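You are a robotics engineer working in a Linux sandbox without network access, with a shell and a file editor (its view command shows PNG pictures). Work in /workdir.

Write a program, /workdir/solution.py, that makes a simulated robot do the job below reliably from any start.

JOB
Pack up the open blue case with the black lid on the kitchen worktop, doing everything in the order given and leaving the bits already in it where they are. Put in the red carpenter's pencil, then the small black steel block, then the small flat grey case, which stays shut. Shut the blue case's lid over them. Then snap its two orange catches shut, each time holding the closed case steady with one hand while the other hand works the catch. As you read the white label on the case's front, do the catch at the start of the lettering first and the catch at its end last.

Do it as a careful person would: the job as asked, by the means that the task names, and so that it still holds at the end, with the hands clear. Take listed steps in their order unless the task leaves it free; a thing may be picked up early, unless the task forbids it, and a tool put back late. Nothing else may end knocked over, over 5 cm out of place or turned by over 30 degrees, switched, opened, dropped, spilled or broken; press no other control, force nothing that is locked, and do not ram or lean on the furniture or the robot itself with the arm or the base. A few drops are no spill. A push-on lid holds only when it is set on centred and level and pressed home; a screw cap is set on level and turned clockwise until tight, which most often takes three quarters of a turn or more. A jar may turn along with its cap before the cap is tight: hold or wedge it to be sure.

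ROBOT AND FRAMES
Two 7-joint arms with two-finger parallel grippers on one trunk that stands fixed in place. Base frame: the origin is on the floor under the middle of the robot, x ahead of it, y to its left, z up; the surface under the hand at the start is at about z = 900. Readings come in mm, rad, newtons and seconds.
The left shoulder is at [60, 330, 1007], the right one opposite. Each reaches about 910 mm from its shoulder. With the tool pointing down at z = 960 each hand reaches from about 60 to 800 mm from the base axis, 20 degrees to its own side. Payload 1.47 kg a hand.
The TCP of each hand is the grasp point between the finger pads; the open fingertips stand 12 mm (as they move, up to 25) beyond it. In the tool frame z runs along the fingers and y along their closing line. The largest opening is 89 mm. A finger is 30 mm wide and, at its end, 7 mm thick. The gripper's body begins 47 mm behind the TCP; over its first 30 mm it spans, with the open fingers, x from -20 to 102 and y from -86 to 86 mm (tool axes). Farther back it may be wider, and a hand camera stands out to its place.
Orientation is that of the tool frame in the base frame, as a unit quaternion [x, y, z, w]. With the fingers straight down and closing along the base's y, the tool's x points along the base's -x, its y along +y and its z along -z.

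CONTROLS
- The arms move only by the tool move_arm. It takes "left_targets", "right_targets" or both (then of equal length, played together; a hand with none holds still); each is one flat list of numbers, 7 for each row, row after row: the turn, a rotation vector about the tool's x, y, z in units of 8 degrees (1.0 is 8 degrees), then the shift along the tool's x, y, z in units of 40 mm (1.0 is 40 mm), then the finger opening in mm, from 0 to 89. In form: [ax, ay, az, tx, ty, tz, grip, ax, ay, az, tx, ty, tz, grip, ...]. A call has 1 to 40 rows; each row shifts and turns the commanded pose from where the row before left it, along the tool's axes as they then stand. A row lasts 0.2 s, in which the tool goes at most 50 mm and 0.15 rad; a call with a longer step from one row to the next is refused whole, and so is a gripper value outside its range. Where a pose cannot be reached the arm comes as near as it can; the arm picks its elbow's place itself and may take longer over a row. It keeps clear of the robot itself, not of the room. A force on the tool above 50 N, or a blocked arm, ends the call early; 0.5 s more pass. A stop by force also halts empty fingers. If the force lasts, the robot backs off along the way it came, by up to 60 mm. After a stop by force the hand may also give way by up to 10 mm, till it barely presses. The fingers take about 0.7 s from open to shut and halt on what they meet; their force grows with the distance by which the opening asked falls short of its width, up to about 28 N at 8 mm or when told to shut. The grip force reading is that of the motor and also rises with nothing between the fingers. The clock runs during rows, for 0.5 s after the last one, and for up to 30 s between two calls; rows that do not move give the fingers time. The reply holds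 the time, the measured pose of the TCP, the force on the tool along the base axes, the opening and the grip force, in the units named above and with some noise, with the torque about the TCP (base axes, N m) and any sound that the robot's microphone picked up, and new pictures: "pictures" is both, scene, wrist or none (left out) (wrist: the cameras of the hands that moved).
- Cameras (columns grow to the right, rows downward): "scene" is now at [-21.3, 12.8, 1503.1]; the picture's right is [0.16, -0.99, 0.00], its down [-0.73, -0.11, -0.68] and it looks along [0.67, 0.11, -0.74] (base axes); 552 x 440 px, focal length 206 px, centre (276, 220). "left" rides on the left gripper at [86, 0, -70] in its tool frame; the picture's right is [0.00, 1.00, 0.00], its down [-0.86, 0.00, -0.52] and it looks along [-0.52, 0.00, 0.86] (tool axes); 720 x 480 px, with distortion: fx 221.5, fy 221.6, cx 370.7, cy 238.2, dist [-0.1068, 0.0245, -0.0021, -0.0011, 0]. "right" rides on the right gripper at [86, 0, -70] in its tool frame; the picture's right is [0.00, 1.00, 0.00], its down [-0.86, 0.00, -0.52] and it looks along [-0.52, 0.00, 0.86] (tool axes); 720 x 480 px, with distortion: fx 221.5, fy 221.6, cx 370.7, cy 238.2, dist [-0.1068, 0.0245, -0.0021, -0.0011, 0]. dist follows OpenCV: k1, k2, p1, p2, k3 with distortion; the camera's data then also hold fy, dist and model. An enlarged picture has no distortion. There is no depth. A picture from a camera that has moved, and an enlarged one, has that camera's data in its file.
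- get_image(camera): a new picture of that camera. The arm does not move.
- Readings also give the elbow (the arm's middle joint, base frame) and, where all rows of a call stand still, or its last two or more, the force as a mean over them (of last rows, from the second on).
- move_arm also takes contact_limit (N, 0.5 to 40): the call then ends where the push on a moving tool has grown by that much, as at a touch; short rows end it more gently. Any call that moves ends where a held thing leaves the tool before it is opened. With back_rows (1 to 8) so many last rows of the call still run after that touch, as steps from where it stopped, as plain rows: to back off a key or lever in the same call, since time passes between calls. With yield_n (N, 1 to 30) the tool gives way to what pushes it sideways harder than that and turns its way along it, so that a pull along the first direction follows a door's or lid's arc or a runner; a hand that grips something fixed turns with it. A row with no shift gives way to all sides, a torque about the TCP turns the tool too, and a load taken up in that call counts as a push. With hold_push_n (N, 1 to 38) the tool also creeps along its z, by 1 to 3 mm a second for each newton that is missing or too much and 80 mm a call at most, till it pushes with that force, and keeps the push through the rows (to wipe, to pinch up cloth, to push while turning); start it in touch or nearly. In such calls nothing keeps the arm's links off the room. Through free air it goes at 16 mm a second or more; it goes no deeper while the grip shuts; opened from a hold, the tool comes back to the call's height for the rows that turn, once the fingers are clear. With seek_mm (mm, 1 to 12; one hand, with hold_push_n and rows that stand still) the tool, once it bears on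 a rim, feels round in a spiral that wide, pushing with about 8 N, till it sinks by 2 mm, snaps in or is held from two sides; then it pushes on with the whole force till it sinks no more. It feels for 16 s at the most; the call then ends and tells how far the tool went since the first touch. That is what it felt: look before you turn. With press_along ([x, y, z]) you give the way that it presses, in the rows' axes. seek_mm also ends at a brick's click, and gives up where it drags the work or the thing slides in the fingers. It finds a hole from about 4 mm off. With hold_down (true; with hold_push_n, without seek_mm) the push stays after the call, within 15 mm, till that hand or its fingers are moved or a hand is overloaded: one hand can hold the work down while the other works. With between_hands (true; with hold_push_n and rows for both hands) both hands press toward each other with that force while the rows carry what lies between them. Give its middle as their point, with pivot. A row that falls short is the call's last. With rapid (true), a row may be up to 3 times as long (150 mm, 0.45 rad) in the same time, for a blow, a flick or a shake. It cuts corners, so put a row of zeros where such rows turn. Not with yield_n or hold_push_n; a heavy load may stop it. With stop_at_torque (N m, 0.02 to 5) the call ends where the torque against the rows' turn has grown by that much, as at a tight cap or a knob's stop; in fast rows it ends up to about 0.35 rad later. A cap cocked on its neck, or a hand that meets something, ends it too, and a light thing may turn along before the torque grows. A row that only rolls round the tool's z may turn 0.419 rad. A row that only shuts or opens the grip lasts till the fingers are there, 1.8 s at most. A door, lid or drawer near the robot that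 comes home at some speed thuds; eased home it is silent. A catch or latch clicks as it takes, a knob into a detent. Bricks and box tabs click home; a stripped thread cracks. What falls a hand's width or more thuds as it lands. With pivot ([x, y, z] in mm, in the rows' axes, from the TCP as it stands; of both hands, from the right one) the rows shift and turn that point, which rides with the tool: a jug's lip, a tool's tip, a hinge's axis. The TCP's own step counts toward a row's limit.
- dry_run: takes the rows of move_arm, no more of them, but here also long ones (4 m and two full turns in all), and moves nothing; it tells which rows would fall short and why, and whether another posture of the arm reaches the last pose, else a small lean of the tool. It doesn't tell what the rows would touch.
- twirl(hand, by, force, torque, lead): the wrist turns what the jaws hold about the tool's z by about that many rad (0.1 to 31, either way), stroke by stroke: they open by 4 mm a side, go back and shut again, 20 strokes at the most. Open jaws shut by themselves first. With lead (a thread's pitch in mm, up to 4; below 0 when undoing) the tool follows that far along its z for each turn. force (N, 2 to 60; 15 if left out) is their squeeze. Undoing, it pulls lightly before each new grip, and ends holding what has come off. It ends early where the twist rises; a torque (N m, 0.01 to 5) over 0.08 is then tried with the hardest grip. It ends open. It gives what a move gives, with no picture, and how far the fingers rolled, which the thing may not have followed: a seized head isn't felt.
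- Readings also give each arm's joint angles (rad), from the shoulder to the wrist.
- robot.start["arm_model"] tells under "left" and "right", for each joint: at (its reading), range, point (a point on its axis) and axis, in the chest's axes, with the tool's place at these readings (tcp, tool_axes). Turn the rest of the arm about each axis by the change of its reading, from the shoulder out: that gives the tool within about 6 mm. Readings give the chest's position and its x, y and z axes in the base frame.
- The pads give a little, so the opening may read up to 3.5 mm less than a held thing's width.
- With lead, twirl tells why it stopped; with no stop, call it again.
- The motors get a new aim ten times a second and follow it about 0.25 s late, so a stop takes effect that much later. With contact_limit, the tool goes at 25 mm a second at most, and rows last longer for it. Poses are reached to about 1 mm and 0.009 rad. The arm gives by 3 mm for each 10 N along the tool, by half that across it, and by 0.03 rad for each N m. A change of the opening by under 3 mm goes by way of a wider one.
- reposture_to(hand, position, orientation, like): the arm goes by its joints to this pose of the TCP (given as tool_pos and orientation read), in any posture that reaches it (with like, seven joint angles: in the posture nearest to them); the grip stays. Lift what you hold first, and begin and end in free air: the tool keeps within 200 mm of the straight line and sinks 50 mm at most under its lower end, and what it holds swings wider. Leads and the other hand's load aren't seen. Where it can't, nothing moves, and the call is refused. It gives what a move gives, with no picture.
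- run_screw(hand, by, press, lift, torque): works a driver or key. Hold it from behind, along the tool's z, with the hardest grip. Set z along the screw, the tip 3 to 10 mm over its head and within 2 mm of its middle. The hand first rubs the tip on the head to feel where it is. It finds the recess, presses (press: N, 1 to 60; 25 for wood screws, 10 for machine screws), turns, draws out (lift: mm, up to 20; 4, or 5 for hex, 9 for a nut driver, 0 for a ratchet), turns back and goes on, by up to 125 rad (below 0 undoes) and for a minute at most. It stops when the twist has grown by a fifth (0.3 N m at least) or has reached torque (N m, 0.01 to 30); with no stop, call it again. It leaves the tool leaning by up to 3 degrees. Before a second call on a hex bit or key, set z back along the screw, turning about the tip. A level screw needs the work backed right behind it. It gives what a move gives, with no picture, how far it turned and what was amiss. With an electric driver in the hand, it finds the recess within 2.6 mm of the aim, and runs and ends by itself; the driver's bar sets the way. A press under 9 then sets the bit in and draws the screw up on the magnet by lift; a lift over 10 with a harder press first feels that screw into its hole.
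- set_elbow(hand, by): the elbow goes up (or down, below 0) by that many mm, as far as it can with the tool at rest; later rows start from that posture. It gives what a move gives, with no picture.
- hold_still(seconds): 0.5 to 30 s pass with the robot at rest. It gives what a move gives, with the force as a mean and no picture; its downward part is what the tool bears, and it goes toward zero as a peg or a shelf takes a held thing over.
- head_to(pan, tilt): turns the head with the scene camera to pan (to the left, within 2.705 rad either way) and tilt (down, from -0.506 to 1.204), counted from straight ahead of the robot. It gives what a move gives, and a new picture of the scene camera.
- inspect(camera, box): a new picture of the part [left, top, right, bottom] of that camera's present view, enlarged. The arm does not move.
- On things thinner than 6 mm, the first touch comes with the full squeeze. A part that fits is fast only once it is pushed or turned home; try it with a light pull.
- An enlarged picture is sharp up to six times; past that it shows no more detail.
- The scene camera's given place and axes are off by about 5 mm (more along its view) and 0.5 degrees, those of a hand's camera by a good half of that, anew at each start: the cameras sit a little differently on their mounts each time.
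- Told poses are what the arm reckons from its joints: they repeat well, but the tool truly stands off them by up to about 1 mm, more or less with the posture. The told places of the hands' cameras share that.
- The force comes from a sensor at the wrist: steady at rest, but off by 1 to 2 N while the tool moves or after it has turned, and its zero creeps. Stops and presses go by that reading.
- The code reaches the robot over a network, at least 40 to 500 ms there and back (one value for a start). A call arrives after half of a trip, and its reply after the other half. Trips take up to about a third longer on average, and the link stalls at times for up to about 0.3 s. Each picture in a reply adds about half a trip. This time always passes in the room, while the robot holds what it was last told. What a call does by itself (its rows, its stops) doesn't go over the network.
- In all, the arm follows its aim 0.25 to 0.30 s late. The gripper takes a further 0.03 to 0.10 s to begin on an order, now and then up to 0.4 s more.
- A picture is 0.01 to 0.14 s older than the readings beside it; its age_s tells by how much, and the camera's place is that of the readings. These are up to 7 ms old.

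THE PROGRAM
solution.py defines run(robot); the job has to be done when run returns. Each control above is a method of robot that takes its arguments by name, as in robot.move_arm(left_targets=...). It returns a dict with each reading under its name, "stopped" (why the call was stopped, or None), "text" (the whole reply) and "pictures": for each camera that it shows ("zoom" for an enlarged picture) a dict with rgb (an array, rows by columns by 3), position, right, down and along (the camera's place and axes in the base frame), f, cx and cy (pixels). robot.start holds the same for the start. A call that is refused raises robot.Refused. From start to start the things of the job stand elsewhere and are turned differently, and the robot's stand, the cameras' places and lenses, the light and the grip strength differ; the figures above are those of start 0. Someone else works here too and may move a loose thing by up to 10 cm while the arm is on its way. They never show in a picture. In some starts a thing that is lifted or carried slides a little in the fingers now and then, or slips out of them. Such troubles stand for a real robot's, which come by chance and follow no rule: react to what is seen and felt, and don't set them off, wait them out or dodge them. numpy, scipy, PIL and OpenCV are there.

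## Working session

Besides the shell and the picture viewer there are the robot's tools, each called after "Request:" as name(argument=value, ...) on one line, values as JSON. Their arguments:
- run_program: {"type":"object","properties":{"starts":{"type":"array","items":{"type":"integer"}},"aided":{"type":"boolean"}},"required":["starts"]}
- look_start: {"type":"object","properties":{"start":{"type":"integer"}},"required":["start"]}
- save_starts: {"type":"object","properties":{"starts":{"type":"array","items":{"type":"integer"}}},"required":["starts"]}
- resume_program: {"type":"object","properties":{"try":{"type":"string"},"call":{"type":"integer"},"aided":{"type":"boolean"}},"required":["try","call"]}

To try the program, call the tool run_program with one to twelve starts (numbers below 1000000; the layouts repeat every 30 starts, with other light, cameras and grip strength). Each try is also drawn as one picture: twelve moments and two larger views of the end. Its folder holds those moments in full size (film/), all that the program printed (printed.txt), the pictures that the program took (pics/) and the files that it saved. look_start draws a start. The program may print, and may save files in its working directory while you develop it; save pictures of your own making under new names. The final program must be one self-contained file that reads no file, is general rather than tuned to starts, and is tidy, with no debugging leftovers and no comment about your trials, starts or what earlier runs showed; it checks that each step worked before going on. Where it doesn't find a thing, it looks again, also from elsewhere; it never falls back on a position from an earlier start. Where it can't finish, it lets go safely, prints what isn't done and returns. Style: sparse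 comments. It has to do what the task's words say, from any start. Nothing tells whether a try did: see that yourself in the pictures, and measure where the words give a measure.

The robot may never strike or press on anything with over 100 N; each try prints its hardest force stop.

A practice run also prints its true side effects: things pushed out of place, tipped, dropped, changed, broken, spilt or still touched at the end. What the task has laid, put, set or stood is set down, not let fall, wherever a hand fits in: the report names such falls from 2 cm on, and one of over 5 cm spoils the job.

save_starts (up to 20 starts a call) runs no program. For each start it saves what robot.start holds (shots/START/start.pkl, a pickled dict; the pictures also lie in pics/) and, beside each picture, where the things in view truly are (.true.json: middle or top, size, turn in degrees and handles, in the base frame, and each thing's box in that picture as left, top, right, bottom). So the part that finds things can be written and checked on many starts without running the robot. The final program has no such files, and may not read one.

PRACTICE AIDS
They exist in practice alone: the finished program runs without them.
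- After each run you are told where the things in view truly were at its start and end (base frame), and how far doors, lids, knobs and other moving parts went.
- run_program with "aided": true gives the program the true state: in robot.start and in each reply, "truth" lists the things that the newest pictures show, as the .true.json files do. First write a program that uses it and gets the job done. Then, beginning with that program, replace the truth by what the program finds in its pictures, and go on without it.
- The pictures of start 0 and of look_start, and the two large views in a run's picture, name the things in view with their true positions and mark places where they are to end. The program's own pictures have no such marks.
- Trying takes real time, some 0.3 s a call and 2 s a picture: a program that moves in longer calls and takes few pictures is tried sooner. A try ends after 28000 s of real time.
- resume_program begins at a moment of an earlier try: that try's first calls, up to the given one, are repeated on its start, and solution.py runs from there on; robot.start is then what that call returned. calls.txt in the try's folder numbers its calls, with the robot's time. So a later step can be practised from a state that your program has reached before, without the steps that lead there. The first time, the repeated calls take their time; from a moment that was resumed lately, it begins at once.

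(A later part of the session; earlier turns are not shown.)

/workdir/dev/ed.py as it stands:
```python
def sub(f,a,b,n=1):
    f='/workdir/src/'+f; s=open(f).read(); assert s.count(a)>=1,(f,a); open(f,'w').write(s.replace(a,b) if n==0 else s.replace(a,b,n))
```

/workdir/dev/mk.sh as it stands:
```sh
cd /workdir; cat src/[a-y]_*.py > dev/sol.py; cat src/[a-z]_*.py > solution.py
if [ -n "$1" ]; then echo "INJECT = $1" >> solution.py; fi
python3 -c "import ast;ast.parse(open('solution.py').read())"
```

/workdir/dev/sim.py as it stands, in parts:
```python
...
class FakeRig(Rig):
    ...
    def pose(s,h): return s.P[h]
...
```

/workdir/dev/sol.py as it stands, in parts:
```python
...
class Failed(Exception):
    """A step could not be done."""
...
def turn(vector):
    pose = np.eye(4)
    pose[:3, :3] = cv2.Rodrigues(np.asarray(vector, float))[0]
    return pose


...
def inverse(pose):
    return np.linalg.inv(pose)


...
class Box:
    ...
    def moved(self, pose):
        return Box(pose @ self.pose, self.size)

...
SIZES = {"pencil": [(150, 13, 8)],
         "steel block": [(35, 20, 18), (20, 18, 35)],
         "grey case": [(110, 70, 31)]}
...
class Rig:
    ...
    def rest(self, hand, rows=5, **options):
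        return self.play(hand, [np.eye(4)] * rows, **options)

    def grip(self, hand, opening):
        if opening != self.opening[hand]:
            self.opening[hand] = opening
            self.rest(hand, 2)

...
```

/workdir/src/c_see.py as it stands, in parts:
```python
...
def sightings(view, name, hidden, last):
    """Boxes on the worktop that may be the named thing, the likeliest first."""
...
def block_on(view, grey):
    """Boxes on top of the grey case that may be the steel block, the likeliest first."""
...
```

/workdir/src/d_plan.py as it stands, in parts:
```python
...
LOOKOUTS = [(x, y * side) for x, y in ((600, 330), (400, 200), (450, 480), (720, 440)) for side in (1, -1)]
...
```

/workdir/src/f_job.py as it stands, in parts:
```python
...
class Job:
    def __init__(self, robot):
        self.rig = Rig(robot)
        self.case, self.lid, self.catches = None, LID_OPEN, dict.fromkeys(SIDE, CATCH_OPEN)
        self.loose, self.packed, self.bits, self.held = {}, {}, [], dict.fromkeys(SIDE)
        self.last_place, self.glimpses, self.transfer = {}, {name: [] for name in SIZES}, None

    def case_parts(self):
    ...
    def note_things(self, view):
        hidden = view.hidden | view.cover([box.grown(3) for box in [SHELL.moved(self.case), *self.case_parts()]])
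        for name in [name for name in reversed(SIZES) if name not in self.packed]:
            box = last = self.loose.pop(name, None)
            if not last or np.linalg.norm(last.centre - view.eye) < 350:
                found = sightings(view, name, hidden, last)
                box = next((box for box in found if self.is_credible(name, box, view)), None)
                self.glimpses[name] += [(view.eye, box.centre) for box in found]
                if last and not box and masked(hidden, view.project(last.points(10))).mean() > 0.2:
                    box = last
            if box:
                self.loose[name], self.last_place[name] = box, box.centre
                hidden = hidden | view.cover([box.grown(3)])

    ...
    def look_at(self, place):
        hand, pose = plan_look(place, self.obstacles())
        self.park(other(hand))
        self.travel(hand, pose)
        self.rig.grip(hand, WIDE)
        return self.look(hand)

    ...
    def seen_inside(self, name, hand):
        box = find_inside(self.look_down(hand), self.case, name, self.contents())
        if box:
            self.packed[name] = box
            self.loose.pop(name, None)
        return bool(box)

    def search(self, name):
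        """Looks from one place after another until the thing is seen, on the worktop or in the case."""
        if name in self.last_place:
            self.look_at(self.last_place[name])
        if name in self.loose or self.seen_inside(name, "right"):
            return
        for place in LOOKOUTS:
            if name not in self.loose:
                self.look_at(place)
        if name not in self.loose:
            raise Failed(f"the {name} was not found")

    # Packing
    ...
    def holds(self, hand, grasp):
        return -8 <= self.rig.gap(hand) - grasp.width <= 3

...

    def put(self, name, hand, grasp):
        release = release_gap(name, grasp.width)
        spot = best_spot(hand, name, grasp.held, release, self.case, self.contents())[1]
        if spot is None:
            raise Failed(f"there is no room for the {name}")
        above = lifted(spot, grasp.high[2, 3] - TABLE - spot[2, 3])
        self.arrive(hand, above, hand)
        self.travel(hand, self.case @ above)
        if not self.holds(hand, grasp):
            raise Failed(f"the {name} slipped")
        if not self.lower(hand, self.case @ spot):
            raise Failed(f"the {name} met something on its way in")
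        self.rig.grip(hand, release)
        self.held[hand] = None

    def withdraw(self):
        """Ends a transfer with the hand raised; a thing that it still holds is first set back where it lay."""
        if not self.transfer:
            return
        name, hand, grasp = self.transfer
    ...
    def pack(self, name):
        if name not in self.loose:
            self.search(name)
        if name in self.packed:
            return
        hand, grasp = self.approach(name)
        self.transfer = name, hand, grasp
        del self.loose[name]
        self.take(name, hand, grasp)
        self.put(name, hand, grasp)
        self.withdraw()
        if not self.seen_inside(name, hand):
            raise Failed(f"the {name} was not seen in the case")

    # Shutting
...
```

```bash
cd /workdir; cat src/c_see.py
```

```text
# Seeing

ORANGE = 0.45
# Redness, brightness and blueness against the worktop, each as (lowest usual, highest usual, slack).
COLOURS = {"pencil": [(0.4, 1.2, 0.1), (-1.2, -0.1, 0.3), (-1.4, -0.3, 0.1)],
           "steel block": [(-0.1, 0.02, 0.08), (-1.5, -0.7, 0.2), (-0.03, 0.22, 0.06)],
           "grey case": [(-0.1, -0.04, 0.08), (-0.7, -0.35, 0.2), (0.12, 0.22, 0.06)]}


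class View:
    """A hand camera's picture freed of distortion, as colour ratios balanced on the gripper's housing at its foot."""

    def __init__(self, picture, offset=0.0):
        rgb = np.asarray(picture["rgb"], np.float32)
        h, w = rgb.shape[:2]
        white = np.median(rgb[-h // 10:, 2 * w // 5:3 * w // 5], (0, 1)) + 1
        lens = np.array([[picture["f"], 0, picture["cx"]], [0, picture["fy"], picture["cy"]], [0, 0, 1]], float)
        self.K = lens + np.outer([40, 30, 0], Z)
        u, v = cv2.initUndistortRectifyMap(lens, np.array(picture["dist"], float), None, self.K,
                                           (w + 80, h + 60), cv2.CV_32FC1)
        rgb = cv2.remap(rgb * white.mean() / white, u, v, cv2.INTER_LINEAR, borderMode=cv2.BORDER_REPLICATE)
        self.hidden = (u < 1) | (v < 1) | (u > w - 2) | (v > h - 2)
        self.eye = np.array(picture["position"], float) + offset
        self.axes = np.array([picture["right"], picture["down"], picture["along"]], float)
        self.log = np.log(cv2.GaussianBlur(rgb, (0, 0), 0.8) + 6)
        r, g, b = np.moveaxis(self.log, -1, 0)
        self.dark, self.blue, self.red = -(r + g + b) / 3, b - r, r - g
        self.inky = self.dark + 1.5 * self.blue

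    def depth(self, points):
        return (points - self.eye) @ self.axes[2]

    def project(self, points):
        p = (points - self.eye) @ self.axes.T @ self.K.T
        return p[..., :2] / np.maximum(p[..., 2:], 1e-3)

    def scale(self, point):
        """Pixels for each mm at this point."""
        return self.K[0, 0] / max(self.depth(point), 20)

    def on_level(self, pixels, z):
        rays = np.c_[pixels, np.ones(len(pixels))] @ inverse(self.K).T @ self.axes
        return self.eye + rays * (z - self.eye[2]) / np.minimum(rays[:, 2:], -1e-3)

    def cover(self, boxes):
        mask = np.zeros(self.hidden.shape, np.uint8)
        for box in boxes:
            points = box.points(12)
            points = points[self.depth(points) > 5]
            if len(points):
                cv2.fillConvexPoly(mask, cv2.convexHull(self.project(points).round().astype(np.int32)), 1)
        return mask > 0


def sample(image, pixels):
    return map_coordinates(image, [pixels[..., 1], pixels[..., 0]], order=1, mode="nearest")


def masked(mask, pixels):
    return map_coordinates(mask, [pixels[..., 1], pixels[..., 0]], order=0, cval=1)


def outline(view, box):
    """Points of a box's outline in its own frame, and their outward normals in the picture."""
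    eye, half = apply(inverse(box.pose), view.eye), box.size / 2
    points, normals = [np.zeros((0, 3))], [np.zeros((0, 2))]
    for i, sj, sk in itertools.product(range(3), (1, -1), (1, -1)):
        j, k = (i + 1) % 3, (i + 2) % 3
        if (sj * eye[j] > half[j]) == (sk * eye[k] > half[k]):
            continue
        n = int(np.clip(box.size[i] * view.scale(box.centre) / 2, 2, 120))
        edge = np.zeros((n, 3))
        edge[:, i], edge[:, j], edge[:, k] = (np.arange(n) + 0.5 - n / 2) / n * 1.8 * half[i], sj * half[j], sk * half[k]
        plane = np.cross(edge[0] - eye, np.eye(3)[i])
        plane *= np.sign(plane @ edge[0])
        points.append(edge)
        normals.append(np.tile(unit((view.axes @ box.pose[:3, :3] @ plane)[:2]), (n, 1)))
    return np.vstack(points), np.vstack(normals)


class Fit:
    """Adjusts x until the outline of the boxes shape(x) lies where the image falls off outward.

    The search narrows from reach (mm). seen is the share of the outline that is in view, match the share of that
    which lies on an edge, and contrast the typical height of that edge.
    """

    def __init__(self, view, image, shape, x, reach, hidden, least=0.15):
        self.x, self.seen, self.match, self.contrast = np.array(x, float), 0.0, 0.0, 0.0
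        for narrow in (1, 1, 0.6, 0.4, 0.25, 0.15):
            self.boxes = shape(self.x)
            scale = view.scale(self.boxes[0].centre)
            local, normals = zip(*(outline(view, box) for box in self.boxes))

            def pixels(values):
                return np.vstack([view.project(apply(box.pose, p)) for box, p in zip(shape(values), local)])

            at, normals = pixels(self.x), np.vstack(normals)
            use = ~masked(hidden, at) & ~masked(hidden, at + 2 * normals)
            if use.sum() < 8:
                self.match = 0.0
                return
            at, normals = at[use], normals[use]
            width = np.clip(max(reach * narrow, 2) * scale, 3, 60)
            steps = np.arange(-width - 2, width + 2.1, 0.5)
            across = at[:, None] + steps[:, None] * normals[:, None]
            profile = gaussian_filter(sample(image, across), (min(len(at) / 60, 2), 1))
            fall = np.where(masked(hidden, across[:, 4:-4]), 0, profile[:, 2:-6] - profile[:, 6:-2])
            best = (fall * (1 - 0.3 * (steps[4:-4] / width) ** 2)).argmax(1)
            rows = np.arange(len(at))
            miss, height = steps[4:-4][best], profile[rows, best] - profile[rows, best + 8]
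            J = np.array([((pixels(self.x + d)[use] - at) * normals).sum(1) / 1e-3 for d in np.eye(len(x)) * 1e-3]).T
            damping = np.diag(1e-3 * (J ** 2).sum(0) + 0.05 * scale ** 2)
            step = np.zeros(len(x))
            for spread in (1, 0.5, 0.3, 0.2):
                weight = np.clip(height / least - 0.5, 0, 1) / (1 + ((miss - J @ step) / (spread * width)) ** 2)
                step = np.linalg.solve(J.T * weight @ J + damping, J.T * weight @ miss)
            self.x = self.x + step
            on_edge = (np.abs(miss - J @ step) < 0.8 + 1.5 * scale) & (height > least)
            self.seen, self.match, self.contrast = use.mean(), on_edge.mean(), np.median(height)
        self.boxes = shape(self.x)


def rectangle(points):
    """Middle, length, width and direction of the least rectangle round the points."""
    middle, (a, b), angle = cv2.minAreaRect(points[:, :2].astype(np.float32))
    return np.array(middle), max(a, b), min(a, b), (angle + 90 * (b > a)) * DEG


def blobs(view, mask, z):
    """The rectangles, at height z, of those patches of the mask that lie within the arms' range."""
    contours = cv2.findContours(mask.astype(np.uint8), cv2.RETR_LIST, cv2.CHAIN_APPROX_SIMPLE)[0]
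    found = [rectangle(view.on_level(contour[:, 0], z)) for contour in contours if cv2.contourArea(contour) >= 15]
    return [blob for blob in found if 200 < blob[0][0] < 950 and abs(blob[0][1]) < 850]


def camera_offset(view, tool, gap):
    """How far a hand's camera sits off its told place, in tool axes, from where it shows the open fingers."""
    pads = [pad.grown([-0.3, 0, -0.5]) for pad in fingers(gap)[::2]]
    hidden = view.hidden | view.cover([part.grown(2).moved(tool) for part in gripper(gap)[4:]])
    fit = Fit(view, view.dark, lambda x: [pad.moved(tool @ shift(*-x)) for pad in pads], [0, 0, 0], 6, hidden)
    return fit.x, fit.match


def floor_plan(view, image, case, height):
    """A grid of 1 mm over the inside of the case at this height, and the image's values there."""
    axes = [np.arange(-half, half + 1.0) for half in INNER - 8]
    grid = np.stack(np.meshgrid(*axes, [height], indexing="ij"), -1)[:, :, 0]
    return grid, sample(image, view.project(apply(case, grid)))


def is_open(view, case):
    return floor_plan(view, (view.blue - 0.35) * ~view.hidden, case, RIM)[1].sum() > 0


def fit_case(view, guess, reach, shut):
    """Fits x, y and yaw; the height is left free as well, to take up the camera's error of scale."""
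    hidden = view.hidden | (cv2.dilate(view.red, np.ones((7, 7))) > ORANGE)
    image, body = (view.inky, SHUT_CASE) if shut else (view.blue, SHELL)
    fit = Fit(view, image, lambda x: [body.moved(flat(*x))], [*guess, TABLE], reach, hidden)
    *fit.x, height = fit.x
    fit.match *= abs(height - TABLE) < 20 and is_open(view, flat(*fit.x)) != shut
    return fit


def case_guesses(view, shut):
    if shut:
        catches = [middle for middle, length, width, _ in blobs(view, view.red > ORANGE, TABLE + RIM)
                   if 30 < length < 90 and width > 12]
        return [[*(a + b) / 2 + 125 * unit([b[1] - a[1], a[0] - b[0]]), np.arctan2(a[0] - b[0], b[1] - a[1])]
                for a, b in itertools.permutations(catches, 2) if 150 < b[1] - a[1] < 220]
    mask = cv2.morphologyEx(((view.blue > 0.5) & ~view.hidden).astype(np.uint8), cv2.MORPH_OPEN, np.ones((3, 3)))
    return [[*middle, yaw] for middle, length, width, _ in blobs(view, mask, TABLE + 55)
            if length > 220 and width > 150 for yaw in (0, -0.3, 0.3)]


def has_moved(case, last):
    return np.abs(apply(case - last, SHELL.points())).max() > 12


def find_case(view, last, shut):
    """The pose of the blue case, or None."""
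    known = [] if last is None else [[*last[:2, 3], yaw_of(last)]]
    for guess in known:
        fit = fit_case(view, guess, 10, shut)
        find_case.info = fit.match, fit.seen
        if fit.match > 0.65 and fit.seen > 0.3 and not has_moved(flat(*fit.x), last):
            return flat(*fit.x)
    fits = [fit_case(view, guess, 40, shut) for guess in known + case_guesses(view, shut)]
    if fits:
        fit = fit_case(view, max(fits, key=lambda f: f.match * f.seen).x, 8, shut)
        find_case.info = fit.match, fit.seen
        if fit.match > 0.65 and fit.seen > 0.5:
            return flat(*fit.x)
    return None


def catch_angle(view, case, side):
    orange, angles = view.red > ORANGE, np.arange(0, 81, 5) * DEG
    near = view.cover([span((-170, -80), (CATCH_Y[side] - 30, CATCH_Y[side] + 30), (45, 90)).moved(case)]) & ~view.hidden
    covers = [view.cover(catch_parts(case, side, angle)) for angle in angles]
    overlap = [(cover & orange & near).sum() / (((cover | orange) & near).sum() + 1) for cover in covers]
    if max(overlap) < 0.4:
        raise Failed(f"the {side} catch was not seen")
    return angles[np.argmax(overlap)]


def backdrop(plan):
    return cv2.resize(median_filter(plan[::4, ::4], 13), plan.shape[::-1])


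def find_bits(view, case):
    """Boxes, in the case's frame, round the dark heads and the bright shanks of the bits."""
    grid, image = floor_plan(view, view.log[..., 2], case, FLOOR + 11)
    image = np.clip(image - backdrop(image), -0.4, 0.4)
    patch = grid[:91, :91] - grid[45, 45] + 6 * Z
    yaws, scores, boxes = np.arange(0, 360, 3) * DEG, [], []
    for yaw in yaws:
        head, shank = (part.moved(turn(Z * yaw)).distance(patch) for part in BIT)
        pattern = np.select([head < 0, shank < -1, (shank > 1) & (shank < 6)], [-1, 1, -0.4])
        scores.append(cv2.filter2D(image, -1, pattern / np.abs(pattern).sum(), borderType=cv2.BORDER_CONSTANT))
    best, turns = np.max(scores, 0), np.argmax(scores, 0)
    while best.max() > 0.13:
        cell = np.unravel_index(best.argmax(), best.shape)
        pose = flat(*grid[cell][:2], yaws[turns[cell]], FLOOR)
        head, shank = (part.moved(pose) for part in BIT)
        boxes += [head, shank]
        best[(Box(pose, (160, 50, 50)).distance(grid) < 0) | (head.distance(grid) < 34)] = 0
    return boxes


def find_inside(view, case, name, contents):
    """The box of the named thing in the case's frame, if it lies in there, or None."""
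    size = SIZES[name][0]
    grid, image = floor_plan(view, view.red if name == "pencil" else -view.blue, case, FLOOR + size[2])
    image = cv2.GaussianBlur(image, (0, 0), 1.5)
    ground = backdrop(image) if name == "steel block" else np.percentile(image, 35, axis=1, keepdims=True)
    mask = image - ground > {"pencil": 0.55, "steel block": 0.14, "grey case": 0.17}[name]
    find_inside.dbg = image - ground
    for box in contents * (name == "steel block"):
        mask &= box.grown([3, 3, 50]).distance(grid) > 0
    mask = cv2.morphologyEx(mask.astype(np.uint8), cv2.MORPH_OPEN, np.ones((size[1] // 2,) * 2), borderValue=0)
    patch = max(cv2.findContours(mask, cv2.RETR_EXTERNAL, cv2.CHAIN_APPROX_SIMPLE)[0], key=cv2.contourArea, default=None)
    find_inside.info = 0 if patch is None else cv2.contourArea(patch) / size[0] / size[1]
    if patch is None or cv2.contourArea(patch) < 0.35 * size[0] * size[1]:
        return None
    middle, _, _, yaw = rectangle(grid[patch[:, 0, 1], patch[:, 0, 0]])
    column = Box(flat(*middle, yaw, 0), (size[0] - 8, size[1] - 8, 200))
    level = max([FLOOR] + [box.points()[:, 2].max() for box in contents if column.distance(box.points(4)).min() < 0])
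    return Box(lifted(column.pose, level + size[2] / 2), size)


def fit_thing(view, image, name, size, guess, hidden):
    """How doubtful it is that the named thing lies near the guessed x, y and yaw, and its box."""
    fit = Fit(view, image, lambda x: [Box(flat(*x, TABLE + size[2] / 2), size)], guess, 4 + size[1] / 6, hidden)
    box = fit.boxes[0]
    if fit.match < 0.55 or fit.seen < 0.55:
        return np.inf, box
    inside = view.cover([box.grown(-2)]) & ~hidden
    around = view.cover([box.grown([22, 22, 0])]) & ~view.cover([box.grown([8, 8, 0])]) & ~hidden
    if not inside.any() or not around.any():
        return np.inf, box
    ground = np.median(view.log[around], 0)
    r, g, b = np.median(view.log[inside], 0) - ground
    stains = view.log[around] - ground
    shading, tinting = np.percentile([np.abs(stains).max(1), np.abs(stains[:, 2] - stains[:, 0])], 75, axis=1)
    marks = [(value, *usual) for value, usual in zip((r - g, g, b - r), COLOURS[name])]
    marks += [(fit.match, 1, 1, 0.19), (fit.seen, 1, 1, 0.4), (fit.contrast, 1, np.inf, 1),
              (np.ptp(ground), 0, 0.12, 0.1), (shading, 0, 0.25, 0.3), (tinting, 0, 0.04, 0.04)]
    box.info = np.round([m[0] for m in marks], 2)
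    return sum(((value - np.clip(value, low, high)) / slack) ** 2 for value, low, high, slack in marks), box


def sightings(view, name, hidden, last):
    """Boxes on the worktop that may be the named thing, the likeliest first."""
    image = view.red if name == "pencil" else view.inky
    smooth = cv2.GaussianBlur(image, (0, 0), 0.8)
    cuts = (0.2, 0.3, 0.45, 0.6) if name == "pencil" else np.arange(*np.percentile(smooth, [10, 99.99]), 0.1)
    guesses, tried = [(size, [*last.centre[:2], yaw_of(last.pose)]) for size in SIZES[name] if last], []
    for cut, size in itertools.product(cuts, SIZES[name]):
        for middle, length, width, yaw in blobs(view, (smooth > cut) & ~hidden, TABLE + 0.7 * size[2]):
            slack = 10 + size[2] * np.linalg.norm(middle - view.eye[:2]) / (view.eye[2] - TABLE)
            key = np.r_[middle, length, size[2], 20 * np.cos(2 * yaw), 20 * np.sin(2 * yaw)]
            if not (0.55 * size[0] < length < 1.2 * size[0] + slack and 0.55 * size[1] < width < 1.1 * size[1] + slack) \
                    or any(np.abs(key - earlier).max() < 6 for earlier in tried):
                continue
            tried.append(key)
            short = (size[0] - length) / 2
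            starts = [(0, 0)] if name == "pencil" else [(0, 0), (0, 0.7), (0, -0.7), (0, np.pi / 2)]
            for along, spin in starts + [(short, 0), (-short, 0)] * int(abs(short) > 5):
                guesses.append((size, [*middle + along * np.array([np.cos(yaw), np.sin(yaw)]), yaw + spin]))
    height = (last.size if last else SIZES[name][0])[2]
    fits = [fit_thing(view, image, name, *guess, hidden) for guess in guesses]
    fits.sort(key=lambda fit: fit[0] + 0.6 * (fit[1].size[2] != height))
    sightings.info = [score for score, _ in fits]
    return [with_own_catch(view, box) if name == "grey case" else box for doubt, box in fits
            if doubt < (9 if last and apart(box.pose, last.pose) < 12 else 4)]


def block_on(view, grey):
    """Boxes on top of the grey case that may be the steel block, the likeliest first."""
    size, image = SIZES["steel block"][0], view.dark - 1.5 * view.blue
    top = Box(lifted(grey.pose, 28), grey.size * [0.75, 0.6, 0])
    ground = np.median(sample(image, view.project(top.points(4))))

    def stands_out(box):
        block_on.info = np.median(sample(image, view.project(box.grown(-4).points(3)))) - ground
        return top.distance(box.centre) < 14 and np.median(sample(image, view.project(box.grown(-4).points(3)))) > ground + 0.2

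    fits = [Fit(view, image, lambda v: [Box(flat(*v, z), size)], [x, y, yaw], 10, view.hidden, least=0.12)
            for x, y, z in top.points(14) for yaw in np.arange(4) * 45 * DEG if stands_out(Box(flat(x, y, yaw, z), size))]
    fits.sort(key=lambda fit: -fit.match)
    block_on.info = [(f.match, f.contrast, stands_out(f.boxes[0]), block_on.info) for f in fits if f.seen > 0.8 and stands_out(f.boxes[0])][:1]
    return [fit.boxes[0] for fit in fits if fit.match > 0.7 and fit.seen > 0.8 and stands_out(fit.boxes[0])]


def with_own_catch(view, box):
    """The grey case's box, widened on the side where its lighter catch stands out."""
    def shade(x, y):
        return np.median(sample(view.dark, view.project(Box(box.pose @ shift(x, y, 17), (9, 3, 1)).points(1))))

    left, right = ((shade(-18, y) + shade(18, y)) / 2 - shade(0, y) for y in (31.5, -31.5))
    wide = Box(box.pose @ shift(0, 3 * np.sign(left - right), 0), box.size + [0, 6, 0])
    wide.info = np.r_[box.info, left - right]
    return wide


def is_bare(view, points):
    """Whether the worktop runs on unbroken along these points."""
    pixels = view.project(points)
    shade = gaussian_filter(sample(view.dark, pixels), 1.0)
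    return not masked(view.hidden, pixels).any() and np.abs(shade[4:] - shade[:-4]).max() < 0.13
```

```bash
cd /workdir; cat src/d_plan.py src/e_rig.py
```

```text
# Planning

SHOULDER = {hand: np.array([60.0, 330 * side, 1007]) for hand, side in SIDE.items()}
DOWN = turn(X * np.pi)
WRIST, WRIST_OFFSET, FOREARM, UPPER_ARM = 247, 76, 351, 297
CARRY = 105
LOOK_DOWN = 31 * DEG
LOOKOUTS = [(x, y * side) for x, y in ((600, 330), (400, 200), (450, 480), (720, 440)) for side in (1, -1)]


def aimed(point, heading, tilt):
    """Tool pose with the fingers down, leaning by tilt toward the heading, where the camera is."""
    return shift(*point) @ turn(Z * heading) @ DOWN @ turn(Y * tilt)


def fingertips_on(point, heading, tilt):
    return aimed(point, heading, tilt) @ shift(13 * (tilt > 0), 0, -tip(0))


def lean_twist(hand, pose):
    """Splits an orientation into its lean from straight down and its twist, counted within the wrist's range."""
    lean = swing(-Z, pose[:3, 2])
    dx, dy, _ = pose[:3, 3] - SHOULDER[hand]
    bearing = np.arctan2(dy, dx)
    return lean, bearing + wrap(yaw_of(turn(-lean) @ pose) - bearing)


def between(hand, a, b, step):
    """Poses from a (left out) to b."""
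    ends = np.array([np.r_[p[:3, 3], np.hstack(lean_twist(hand, p))] for p in (a, b)])
    d = ends[1] - ends[0]
    n = int(max(np.linalg.norm(d[:3]) / step, np.linalg.norm(d[3:]) / min(0.1, step / 200))) + 1
    return [shift(*v[:3]) @ turn(v[3:6]) @ turn(Z * v[6]) @ DOWN for v in np.linspace(*ends, n + 1)[1:]]


def through(hand, poses, step):
    return [p for a, b in zip(poses, poses[1:]) for p in between(hand, a, b, step)]


def wrist_joint(hand, points, along):
    back = points - WRIST * along
    aside = SHOULDER[hand] - back
    aside = aside - (aside @ along)[..., None] * along
    return back + WRIST_OFFSET * aside / np.linalg.norm(aside, axis=-1, keepdims=True)


def spare_reach(hand, pose, points=None):
    """Above 0 where the arm easily reaches the pose, or these points in its orientation."""
    points = pose[:3, 3] if points is None else points
    stretch = np.linalg.norm(wrist_joint(hand, points, pose[:3, 2]) - SHOULDER[hand], axis=-1)
    d = points - SHOULDER[hand]
    twist = np.abs(wrap(lean_twist(hand, pose)[1] - np.arctan2(d[..., 1], d[..., 0]))) / DEG
    return np.minimum(np.minimum(638 - stretch, stretch - 160), 135 - twist)


def clearance(hand, pose, gap, obstacles, held=None):
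    """Least distance of the hand, its load, the wrist and the forearm from the obstacles."""
    along = pose[:3, 2]
    joint = wrist_joint(hand, pose[:3, 3], along)
    home, stretch = unit(SHOULDER[hand] - joint), np.linalg.norm(SHOULDER[hand] - joint)
    cos = np.clip((FOREARM ** 2 + stretch ** 2 - UPPER_ARM ** 2) / (2 * FOREARM * stretch), -1, 1)
    forearm = cos * home + np.sqrt(1 - cos ** 2) * unit(Z - home[2] * home)
    across = unit(np.cross(forearm, along))
    balls = [pose[:3, 3] - back * along for back in (200, WRIST)] + [joint + 170 * forearm]
    balls += [joint + a * forearm + s * b * across for a, b in ((0, 75), (85, 55)) for s in (-1, 0, 1)]
    points = hand_points(gap) if held is None else np.vstack([hand_points(gap), held.points(8)])
    points, balls = apply(pose, points), np.array(balls)
    return min(min(box.distance(points).min(), box.distance(balls).min() - 55) for box in obstacles)


def route(hand, a, b, gap, obstacles, held=None):
    """The poses by which the hand gets from a to b clear of the obstacles, searched on a lattice of shifts and turns."""

    def margins(pose):
        return np.array([clearance(hand, pose, gap, obstacles, held), spare_reach(hand, pose)])

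    def needed(pose):
        return np.min([[25, 0]] + [at_end + 0.1 * apart(pose, end) for end, at_end in ends], 0)

    def clear(p, q):
        poses = between(hand, p, q, 20)
        return all((margins(pose) >= needed(pose)).all() for pose in poses[2::5] + poses)

    def pose_at(cell):
        pose = straight[round(cell[3] / 3 * (len(straight) - 1))].copy()
        pose[:3, 3] = a[:3, 3] + 50 * np.array(cell[:3])
        return pose

    ends = [(end, margins(end) - [3, 10]) for end in (a, b)]
    straight = [a] + between(hand, a, b, 20)
    queue, known = [(0, [(0, 0, 0, 0)])], set()
    while queue and len(known) < 500:
        cells = heapq.heappop(queue)[1]
        way = [pose_at(cell) for cell in cells]
        if cells[-1] in known or len(way) > 1 and not clear(*way[-2:]):
            continue
        known.add(cells[-1])
        if clear(way[-1], b):
            way.append(b)
            for i in range(len(way) - 2, 0, -1):
                if clear(way[i - 1], way[i + 1]):
                    del way[i]
            return way[1:]
        for cell in cells[-1] + np.vstack([np.eye(4, dtype=int), -np.eye(4, dtype=int)]):
            if 0 <= cell[3] <= 3:
                heapq.heappush(queue, (40 * len(cells) + apart(pose_at(cell), b), cells + [tuple(cell)]))
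    raise Failed(f"there is no clear way for the {hand} hand")


def plan_look(place, obstacles):
    """A hand and its pose for a look down on this place."""
    ways = []
    for (hand, side), back, out in itertools.product(SIDE.items(), range(0, 400, 50), range(0, 200, 50)):
        pose = aimed([max(place[0] - back, 300), place[1] + side * out, TABLE + 180], 0, LOOK_DOWN)
        ways.append((abs(back - 50) + out - side * place[1], hand, pose))
    for _, hand, pose in sorted(ways, key=lambda way: way[0]):
        if spare_reach(hand, pose) > 0 and clearance(hand, pose, WIDE, obstacles) > 30:
            return hand, pose
    raise Failed("there is no place to look from")


class Grasp:
    """A way to take a thing: the tool pose, the opening before it, and the thing's box in the tool frame."""

    def __init__(self, thing, quarter, offset, tilt, play, height):
        self.width = thing.size[1 - quarter % 2]
        self.opening, self.on_surface = min(WIDE, round(self.width + play)), height < 2
        pose = thing.pose @ turn(Z * quarter * np.pi / 2) @ aimed([offset, 0, height / 2], 0, tilt * DEG)
        pose = pose @ shift(0, 0, (thing.size[2] - height) / 2 - tip(self.width))
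        tips = np.vstack([pad.points() for gap in (self.opening, self.width) for pad in fingers(gap)])
        lowest = apply(pose, tips)[:, 2].min() + 2 * abs(np.sin(tilt * DEG))
        base = thing.centre[2] - thing.size[2] / 2
        self.pose = lifted(pose, base + height - lowest)
        self.near = self.pose @ shift(0, 0, -30)
        self.hover = lifted(self.near, 40)
        self.high = lifted(self.pose, TABLE + CARRY - base)
        self.held = thing.moved(inverse(self.pose))


def grasp_choices(name):
    """(cost, arguments of Grasp), the plainest first."""
    ways = {"pencil": ((0, 2), (0, 14, -14, 28, -28, 42, -42), (0, 8, 16, 24, 32, -8), (20, 12), (1,)),
            "steel block": ((0, 1, 2, 3), (0,), (0, 8, 16, 24, 32, 40, -8), (22, 12), (2,)),
            "grey case": ((0, 2), (0, 8, -8), (0, 8, 16, 24, 32), (19,), (12,))}[name]
    return sorted((3 * (way[0] % 2) + abs(way[1]) / 5 + abs(way[2]) / 4 + 5 * (way[3] < 15), way)
                  for way in itertools.product(*ways))


CELL = 2.0
GRID = np.stack(np.meshgrid(*(np.arange(-h, h + 1, CELL) for h in INNER), indexing="ij"), -1)


def stamp(points):
    """The cells of the case's floor under the hull of these points."""
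    mask = np.zeros(GRID.shape[:2], np.uint8)
    cells = ((points[:, :2] + INNER) / CELL)[:, ::-1]
    return cv2.fillConvexPoly(mask, cv2.convexHull(cells.round().astype(np.int32)), 1)


def best_spot(hand, name, held, release, case, contents):
    """Score and tool pose, in the case's frame, of the best place for the held thing: level, with room for the hand."""
    heights = np.full(GRID.shape[:2], FLOOR, np.uint8)
    for box in contents:
        heights = np.maximum(heights, stamp(box.points()) * np.uint8(round(box.points()[:, 2].max())))

    def highest(points):
        return cv2.dilate(heights, stamp(points)).astype(float)

    def within(points, margin):
        return ((GRID + points[:, :2].max(0) < INNER - margin) & (GRID + points[:, :2].min(0) > margin - INNER)).all(-1)

    best = -np.inf, None
    length, width, height = held.size
    for quarter in range(4):
        thing = Box(flat(0, 0, quarter * np.pi / 2, height / 2), held.size)
        tool = thing.pose @ inverse(held.pose)
        rest = highest(bulk(name, thing).points())
        good = (rest + height < RIM - 6) & within(bulk(name, thing).points(), 2)
        for a, b in itertools.product((1, -1), repeat=2):
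            corner = span((a * length / 12, a * length / 2.2), (b * width / 12, b * width / 2.2), (0, 1))
            good &= highest(corner.moved(thing.pose).points()) > rest - 2
        for part in fingers(release):
            points = part.moved(tool).points(4)
            for low, high in ((-9, 10), (10, 20), (20, 27), (27, 60)):
                layer = points[(points[:, 2] >= low) & (points[:, 2] < high)]
                if len(layer) and good.any():
                    good &= highest(layer) <= rest + max(0, layer[:, 2].min() - 3)
        points = apply(tool, hand_points(release))
        for level in np.unique(rest[good]):
            good &= (rest != level) | within(points[points[:, 2] + level < RIM + 4], 2)
        good &= GRID[..., 0] + points[:, 0].max() < INNER[0] - 2
        room = CELL * cv2.distanceTransform(good.astype(np.uint8), cv2.DIST_L2, 5)
        above = apply(case, np.dstack([GRID, np.full_like(rest, CARRY)]) + tool[:3, 3])
        good &= (room > 2.5) & within(thing.points(), 12) & (spare_reach(hand, case @ tool, above) > 0)
        room = cv2.GaussianBlur(room, (3, 3), 0)
        score = np.minimum(room, 8) + room / 20 - (rest - FLOOR) * (0.4 if name == "grey case" else 1)
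        score = np.where(good, score - np.linalg.norm(GRID - [-50, 50 * SIDE[hand]], axis=-1) / 200, -np.inf)
        cell = np.unravel_index(score.argmax(), score.shape)
        if score[cell] > best[0]:
            best = score[cell], shift(*GRID[cell], rest[cell]) @ tool
    return best


def release_gap(name, width):
    return min(WIDE, round(width) + (14 if name == "grey case" else 6))


def plan_transfer(name, thing, case, contents, obstacles):
    """The hand and the grasp with which the thing is best taken and put in the case."""
    best, scores = (np.inf, None, None), {}
    for hand, side in sorted(SIDE.items(), key=lambda item: -item[1] * (thing.centre[1] - case[1, 3])):
        for cost, way in grasp_choices(name):
            cost += 25 * (side * (thing.centre[1] - case[1, 3]) < 0)
            if cost >= best[0]:
                break
            grasp = Grasp(thing, *way)
            poses = grasp.pose, grasp.hover, grasp.high
            if min(spare_reach(hand, pose) for pose in poses) < 0:
                continue
            room = min(clearance(hand, pose, grasp.opening, obstacles) for pose in poses)
            cost += 3 * max(0, 10 - room)
            if room < 5 or cost >= best[0]:
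                continue
            hold = hand, way[0] % 2, way[1], way[2]
            if hold not in scores:
                scores[hold], _ = best_spot(hand, name, grasp.held, release_gap(name, grasp.width), case, contents)
            score = scores[hold]
            cost += 2 * max(0, (0 if name == "grey case" else 4) - score)
            if cost < best[0]:
                best = cost, hand, grasp
                grasp.info = way, round(room, 1), round(score, 1), round(cost, 1)
    return best[1:]


def plan_drag(name, thing, obstacles, view):
    """A hand, its pose on top of the thing, and the shift that slides the thing into the open."""
    top, outline_points = thing.centre + Z * thing.size[2] / 2, bulk(name, thing).points(8)

    def room(points):
        return min(box.distance(points).min() for box in obstacles)

    def worth(move):
        reach = max(spare_reach(hand, aimed(top + move + CARRY * Z, 0, 0)) for hand in SIDE)
        return min(room(top + move + np.outer((0, 80, 160), Z)), 100) + min(reach, 0) / 2 - np.linalg.norm(move) / 10

    moves = [length * turn(Z * way)[:3, 0] for length in (30, 50, 70, 100) for way in np.arange(12) * 30 * DEG]
    for move in sorted((move for move in moves if worth(move) > worth(0 * X) + 10), key=worth, reverse=True):
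        ahead = [top[0], top[1], TABLE] + np.outer(np.arange(np.linalg.norm(move) + 15 + thing.size[1] / 2), unit(move))
        ahead = ahead[~masked(view.cover([bulk(name, thing).grown(8)]), view.project(ahead))]
        swept = np.vstack([outline_points + share * move for share in np.linspace(0, 1, 12)])
        if room(swept) < min(8, room(outline_points) - 1) or len(ahead) > 4 and not is_bare(view, ahead):
            continue
        ways = []
        for hand, heading, tilt in itertools.product(SIDE, np.arange(24) * 15 * DEG, (0, 12, 24, 36)):
            pose = fingertips_on(top, heading, tilt * DEG)
            poses = pose, lifted(pose, 80), shift(*move) @ pose
            if min(spare_reach(hand, p) for p in poses) > 0:
                free = min(clearance(hand, p, 0, obstacles) for p in poses)
                ways += [(min(free, 14) - tilt / 4 + 3 * np.sign(SIDE[hand] * top[1]), hand, pose)] * int(free > 3)
        if ways:
            return *max(ways, key=lambda way: way[0])[1:], move
    raise Failed(f"no hand can get at the {name}")


# The robot

class Rig:
    def __init__(self, robot):
        self.robot, self.now, self.heard = robot, robot.start, ""
        self.opening = dict.fromkeys(SIDE, WIDE)
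        self.offsets = {hand: [] for hand in SIDE}

    def pose(self, hand):
        return shift(*self.now[hand + "_tool_pos"]) @ turn(Rotation.from_quat(self.now[hand + "_orientation"]).as_rotvec())

    def gap(self, hand):
        return int(np.clip(round(self.now[hand + "_finger_gap"]), 0, WIDE))

    def miss(self, hand, pose):
        return apart(self.pose(hand), pose)

    def play(self, hand, steps, **options):
        """Runs the steps as rows, and tells whether all of them ran."""
        rows = [[*rotvec(s) / (8 * DEG), *s[:3, 3] / 40, self.opening[hand]] for s in steps]
        self.heard = ""
        for i in range(0, len(rows), 40):
            self.now = self.robot.move_arm(**{hand + "_targets": np.ravel(rows[i:i + 40]).tolist()}, **options)
            self.heard += "".join(line for line in self.now["text"].splitlines() if line.startswith("heard"))
            if self.now["stopped"]:
                return False
        return True

    def move(self, hand, *poses, step=35, **options):
        path = [self.pose(hand)]
        path += through(hand, [*path, *poses], step)
        return self.play(hand, [inverse(a) @ b for a, b in zip(path, path[1:])], **options)

    def rest(self, hand, rows=5, **options):
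        return self.play(hand, [np.eye(4)] * rows, **options)

    def grip(self, hand, opening):
        if opening != self.opening[hand]:
            self.opening[hand] = opening
            self.rest(hand, 2)

    def view(self, hand):
        picture = self.robot.get_image(camera=hand)["pictures"][hand]
        tool, gap, offsets = self.pose(hand), self.gap(hand), self.offsets[hand]
        if gap >= WIDE - 1 and tool[2, 3] < TABLE + 300:
            offset, match = camera_offset(View(picture), tool, gap)
            if match > 0.72:
                offsets.append(offset)
        view = View(picture, tool[:3, :3] @ np.median(offsets or [np.zeros(3)], 0))
        view.hidden |= view.cover([part.grown(1.5 if side == hand else 5).moved(self.pose(side))
                                   for side in SIDE for part in gripper(self.gap(side))])
        return view
```

```bash
cd /workdir/dev; cat ed.py; cat > /tmp/e.py <<'EOF'
from ed import sub
sub('f_job.py', '''                found = sightings(view, name, hidden, last)
''', '''                found = sightings(view, name, hidden, last, min(4 + self.vain_searches[name], 8))
                if name == "steel block" and "grey case" in self.loose:
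                    found += block_on(view, self.loose["grey case"])
''')
sub('f_job.py', '''        self.last_place, self.glimpses, self.transfer = {}, {name: [] for name in SIZES}, None
''', '''        self.last_place, self.glimpses, self.vain_searches = {}, {name: [] for name in SIZES}, dict.fromkeys(SIZES, 0)
        self.transfer = None
''')
sub('f_job.py', '''        for place in LOOKOUTS:
            if name not in self.loose:
                self.look_at(place)
        if name not in self.loose:
            raise Failed(f"the {name} was not found")
''', '''        for place in lookouts(self.vain_searches[name]):
            self.look_at(place)
            if name in self.loose:
                return
        self.vain_searches[name] += 1
        raise Failed(f"the {name} was not found")
''')
sub('c_see.py', 'def sightings(view, name, hidden, last):', 'def sightings(view, name, hidden, last, most_doubt):')
sub('c_see.py', '< 12 else 4)]', '< 12 else most_doubt)]')
sub('d_plan.py', '''LOOKOUTS = [(x, y * side) for x, y in ((600, 330), (400, 200), (450, 480), (720, 440)) for side in (1, -1)]
''', '')
sub('d_plan.py', '''def plan_look(place, obstacles):''', '''def lookouts(search):
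    """Places spread over the worktop, other ones for each search."""
    dx, dy, _ = 50 * (search > 0) * turn(Z * 2.4 * search)[:3, 0]
    spread = (600, 330), (400, 200), (450, 480), (720, 440), (330, 330)
    return [(x + dx, (y + dy) * side) for x, y in spread for side in (1, -1)]


def plan_look(place, obstacles):''')
sub('f_job.py', '''            raise Failed(f"the {name} met something on its way in")
        self.rig.grip(hand, release)
        self.held[hand] = None
''', '''            raise Failed(f"the {name} met something on its way in")
        self.rig.rest(hand, 2)
        if not self.holds(hand, grasp):
            raise Failed(f"the {name} slipped")
        self.rig.grip(hand, release)
        self.held[hand] = None
        return grasp.held.moved(inverse(self.case) @ self.rig.pose(hand))
''')
sub('f_job.py', '''    def put(self, name, hand, grasp):
''', '''    def put(self, name, hand, grasp):
        """Sets the held thing down in the case, and returns the box where it was felt to lie."""
''')
sub('f_job.py', '''        self.put(name, hand, grasp)
        self.withdraw()
        if not self.seen_inside(name, hand):
            raise Failed(f"the {name} was not seen in the case")
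''', '''        felt = self.put(name, hand, grasp)
        self.withdraw()
        if not self.seen_inside(name, hand) and name in self.loose:
            raise Failed(f"the {name} is still outside the case")
        self.packed.setdefault(name, felt)
''')
EOF
PYTHONPATH=. python3 /tmp/e.py; sh mk.sh '{"steel block": [(0.1,0.35),(0.1,0.5),(0.5,0.9)]}'; grep -n LOOKOUTS *.py | head; cat sim.py | head -80
```

```text
def sub(f,a,b,n=1):
    f='/workdir/src/'+f; s=open(f).read(); assert s.count(a)>=1,(f,a); open(f,'w').write(s.replace(a,b) if n==0 else s.replace(a,b,n))
"""Kinematic walk-through of the job with true positions: tests planning and routes only."""
import sys,time,pickle,traceback
import sol
from sol import *
from truth import truth
np.set_printoptions(precision=0,suppress=True,linewidth=200)
NM={'pencil':'carpenter pencil','steel block':'steel spacer','grey case':'driver bit case'}
class V:
    shows_case=True
    def cover(s,b): return np.ones((5,5),bool)
    def project(s,p): return np.ones((len(p),2))
class R:
    class Refused(Exception): pass
class FakeRig(Rig):
    def __init__(s,st):
        r=R(); r.start=st; Rig.__init__(s,r); s.P={h:Rig.pose(s,h) for h in SIDE}; s.now={'stopped':None}; s.w=0; s.minc=(999,); s.minr=(999,); s.minh=(999,)
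    def pose(s,h): return s.P[h]
    def gap(s,h): return int(max(s.opening[h],s.w if s.job.transfer and s.job.transfer[1]==h else 0))
    def play(s,h,steps,**o):
        w='.'.join(f.name for f in traceback.extract_stack() if f.name in dir(Job) and f.name not in('attempt','go','pack'))
        stop=o.get('contact_limit')==3 and 'take' not in w
        if stop: steps=steps[:-6 if 'put' in w else -3]
        for st in steps:
            s.P[h]=s.P[h]@st
            if 'travel' in w:
                s.minc=min(s.minc,(round(clearance(h,s.P[h],s.gap(h),s.job.obstacles(),s.job.held[h])),w))
            s.minr=min(s.minr,(round(float(spare_reach(h,s.P[h]))),w))
            oh=other(h); s.minh=min(s.minh,(round(clearance(h,s.P[h],s.gap(h),[b.moved(s.P[oh]) for b in gripper(s.gap(oh))+[span((-50,50),(-50,50),(-300,-160)),span((70,115),(-15,15),(-110,-60))]])),w))
        s.now={'stopped':stop}; return not stop
    def view(s,h): return V()
def sim(s,things=None,dc=None):
    Tr=truth(s);t=Tr['boring bit case'];C=flat(*t['centre'][:2],(t['yaw']+90)*DEG)
    if dc is not None: C=C@dc
    th={n:Box(flat(*Tr[k]['centre'][:2],Tr[k]['yaw']*DEG,900+SIZES[n][0][2]/2)@shift(-10*(n=='pencil'),-3*(n=='grey case'),0),np.add(SIZES[n][0],[0,6*(n=='grey case'),0])) for n,k in NM.items()}
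    if things: th=things(th,C)
    st=pickle.load(open(f'/workdir/shots/{s}/start.pkl','rb'))
    class J(Job):
        def __init__(j,r):
            r.start=st; Job.__init__(j,r); j.rig=FakeRig(st); j.rig.job=j; j.case=C; j.loose=th; sim.job=j
        def note_case(j,v): return True
        def look(j,h):
            j.loose={n:b.moved(np.eye(4)) for n,b in j.loose.items()}; j.last_place={n:b.centre for n,b in j.loose.items()}; return V()
        def take(j,n,h,g): j.rig.w=g.width; print(n[:3],h[0],*g.info,end='; '); Job.take(j,n,h,g)
        def put(j,n,h,g): Job.put(j,n,h,g); j.box=g.held.moved(inverse(C)@j.rig.pose(h))
    def drag(n,*a):
        r=plan_drag(n,*a); print('DRAG',n,r[0],r[2],end='; '); sim.job.loose[n]=sim.job.loose[n].moved(shift(*r[2])); return r
    def rt(*a):
        t0=time.time(); r=route(*a)
        if time.time()-t0>2: print(f'route{len(r)} {time.time()-t0:.0f}s',end='; ')
        return r
    ca=iter([1,0,1,0])
    sol.Job=J; sol.plan_drag=drag; sol.route=rt; sol.catch_angle=lambda *a:next(ca)*.78
    sol.find_inside=lambda *a:sim.job.box
    sol.find_bits=lambda *a:[p.moved(flat(u,v,np.pi/2,FLOOR)) for u in(-55,0,55) for v in(-60,60) for p in BIT]
    sol.print=lambda *a:print('' if 'is packed' in str(a[0]) else '!!'+str(a[0]),end=' ')
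    t0=time.time(); print(s,end=' '); run(R()); r=sim.job.rig
    print('clr',*r.minc,'reach',*r.minr,'hands',*r.minh,f'{time.time()-t0:.0f}s',flush=True)
if __name__=='__main__':
    for s in map(int,sys.argv[1:]) if sys.argv[1:] else range(30): sim(s)
```

```bash
cd /workdir/dev; cat > /tmp/e.py <<'EOF'
from ed import sub
sub('f_job.py', '''        self.rig.rest(hand, 2)
        if not self.holds(hand, grasp):
''', '''        if not self.holds(hand, grasp):
''')
EOF
PYTHONPATH=. python3 /tmp/e.py; sh mk.sh '{"steel block": [(0.1,0.35),(0.1,0.5),(0.5,0.9)]}'; export OMP_NUM_THREADS=1; python3 sim.py 0 5
```

```text
0 pen l (0, 0, 0, 20, 1) 71.5 4.4 0.0; ste r (1, 0, 0, 22, 2) 57.3 5.4 3.0; gre r (0, 0, 0, 19, 12) 28.2 3.7 0.0;  clr 26 approach.travel reach -5 survey.park.travel hands 62 snap.go_by_case 7s
5 pen l (2, 0, 0, 20, 1) 48.7 4.4 0.0; ste r (1, 0, 0, 22, 2) 28.6 7.0 3.0; gre r (0, 0, 0, 19, 12) 52.9 3.7 0.0;  clr 25 approach.travel reach -2 survey.park.travel hands 87 snap.go_by_case 7s
```

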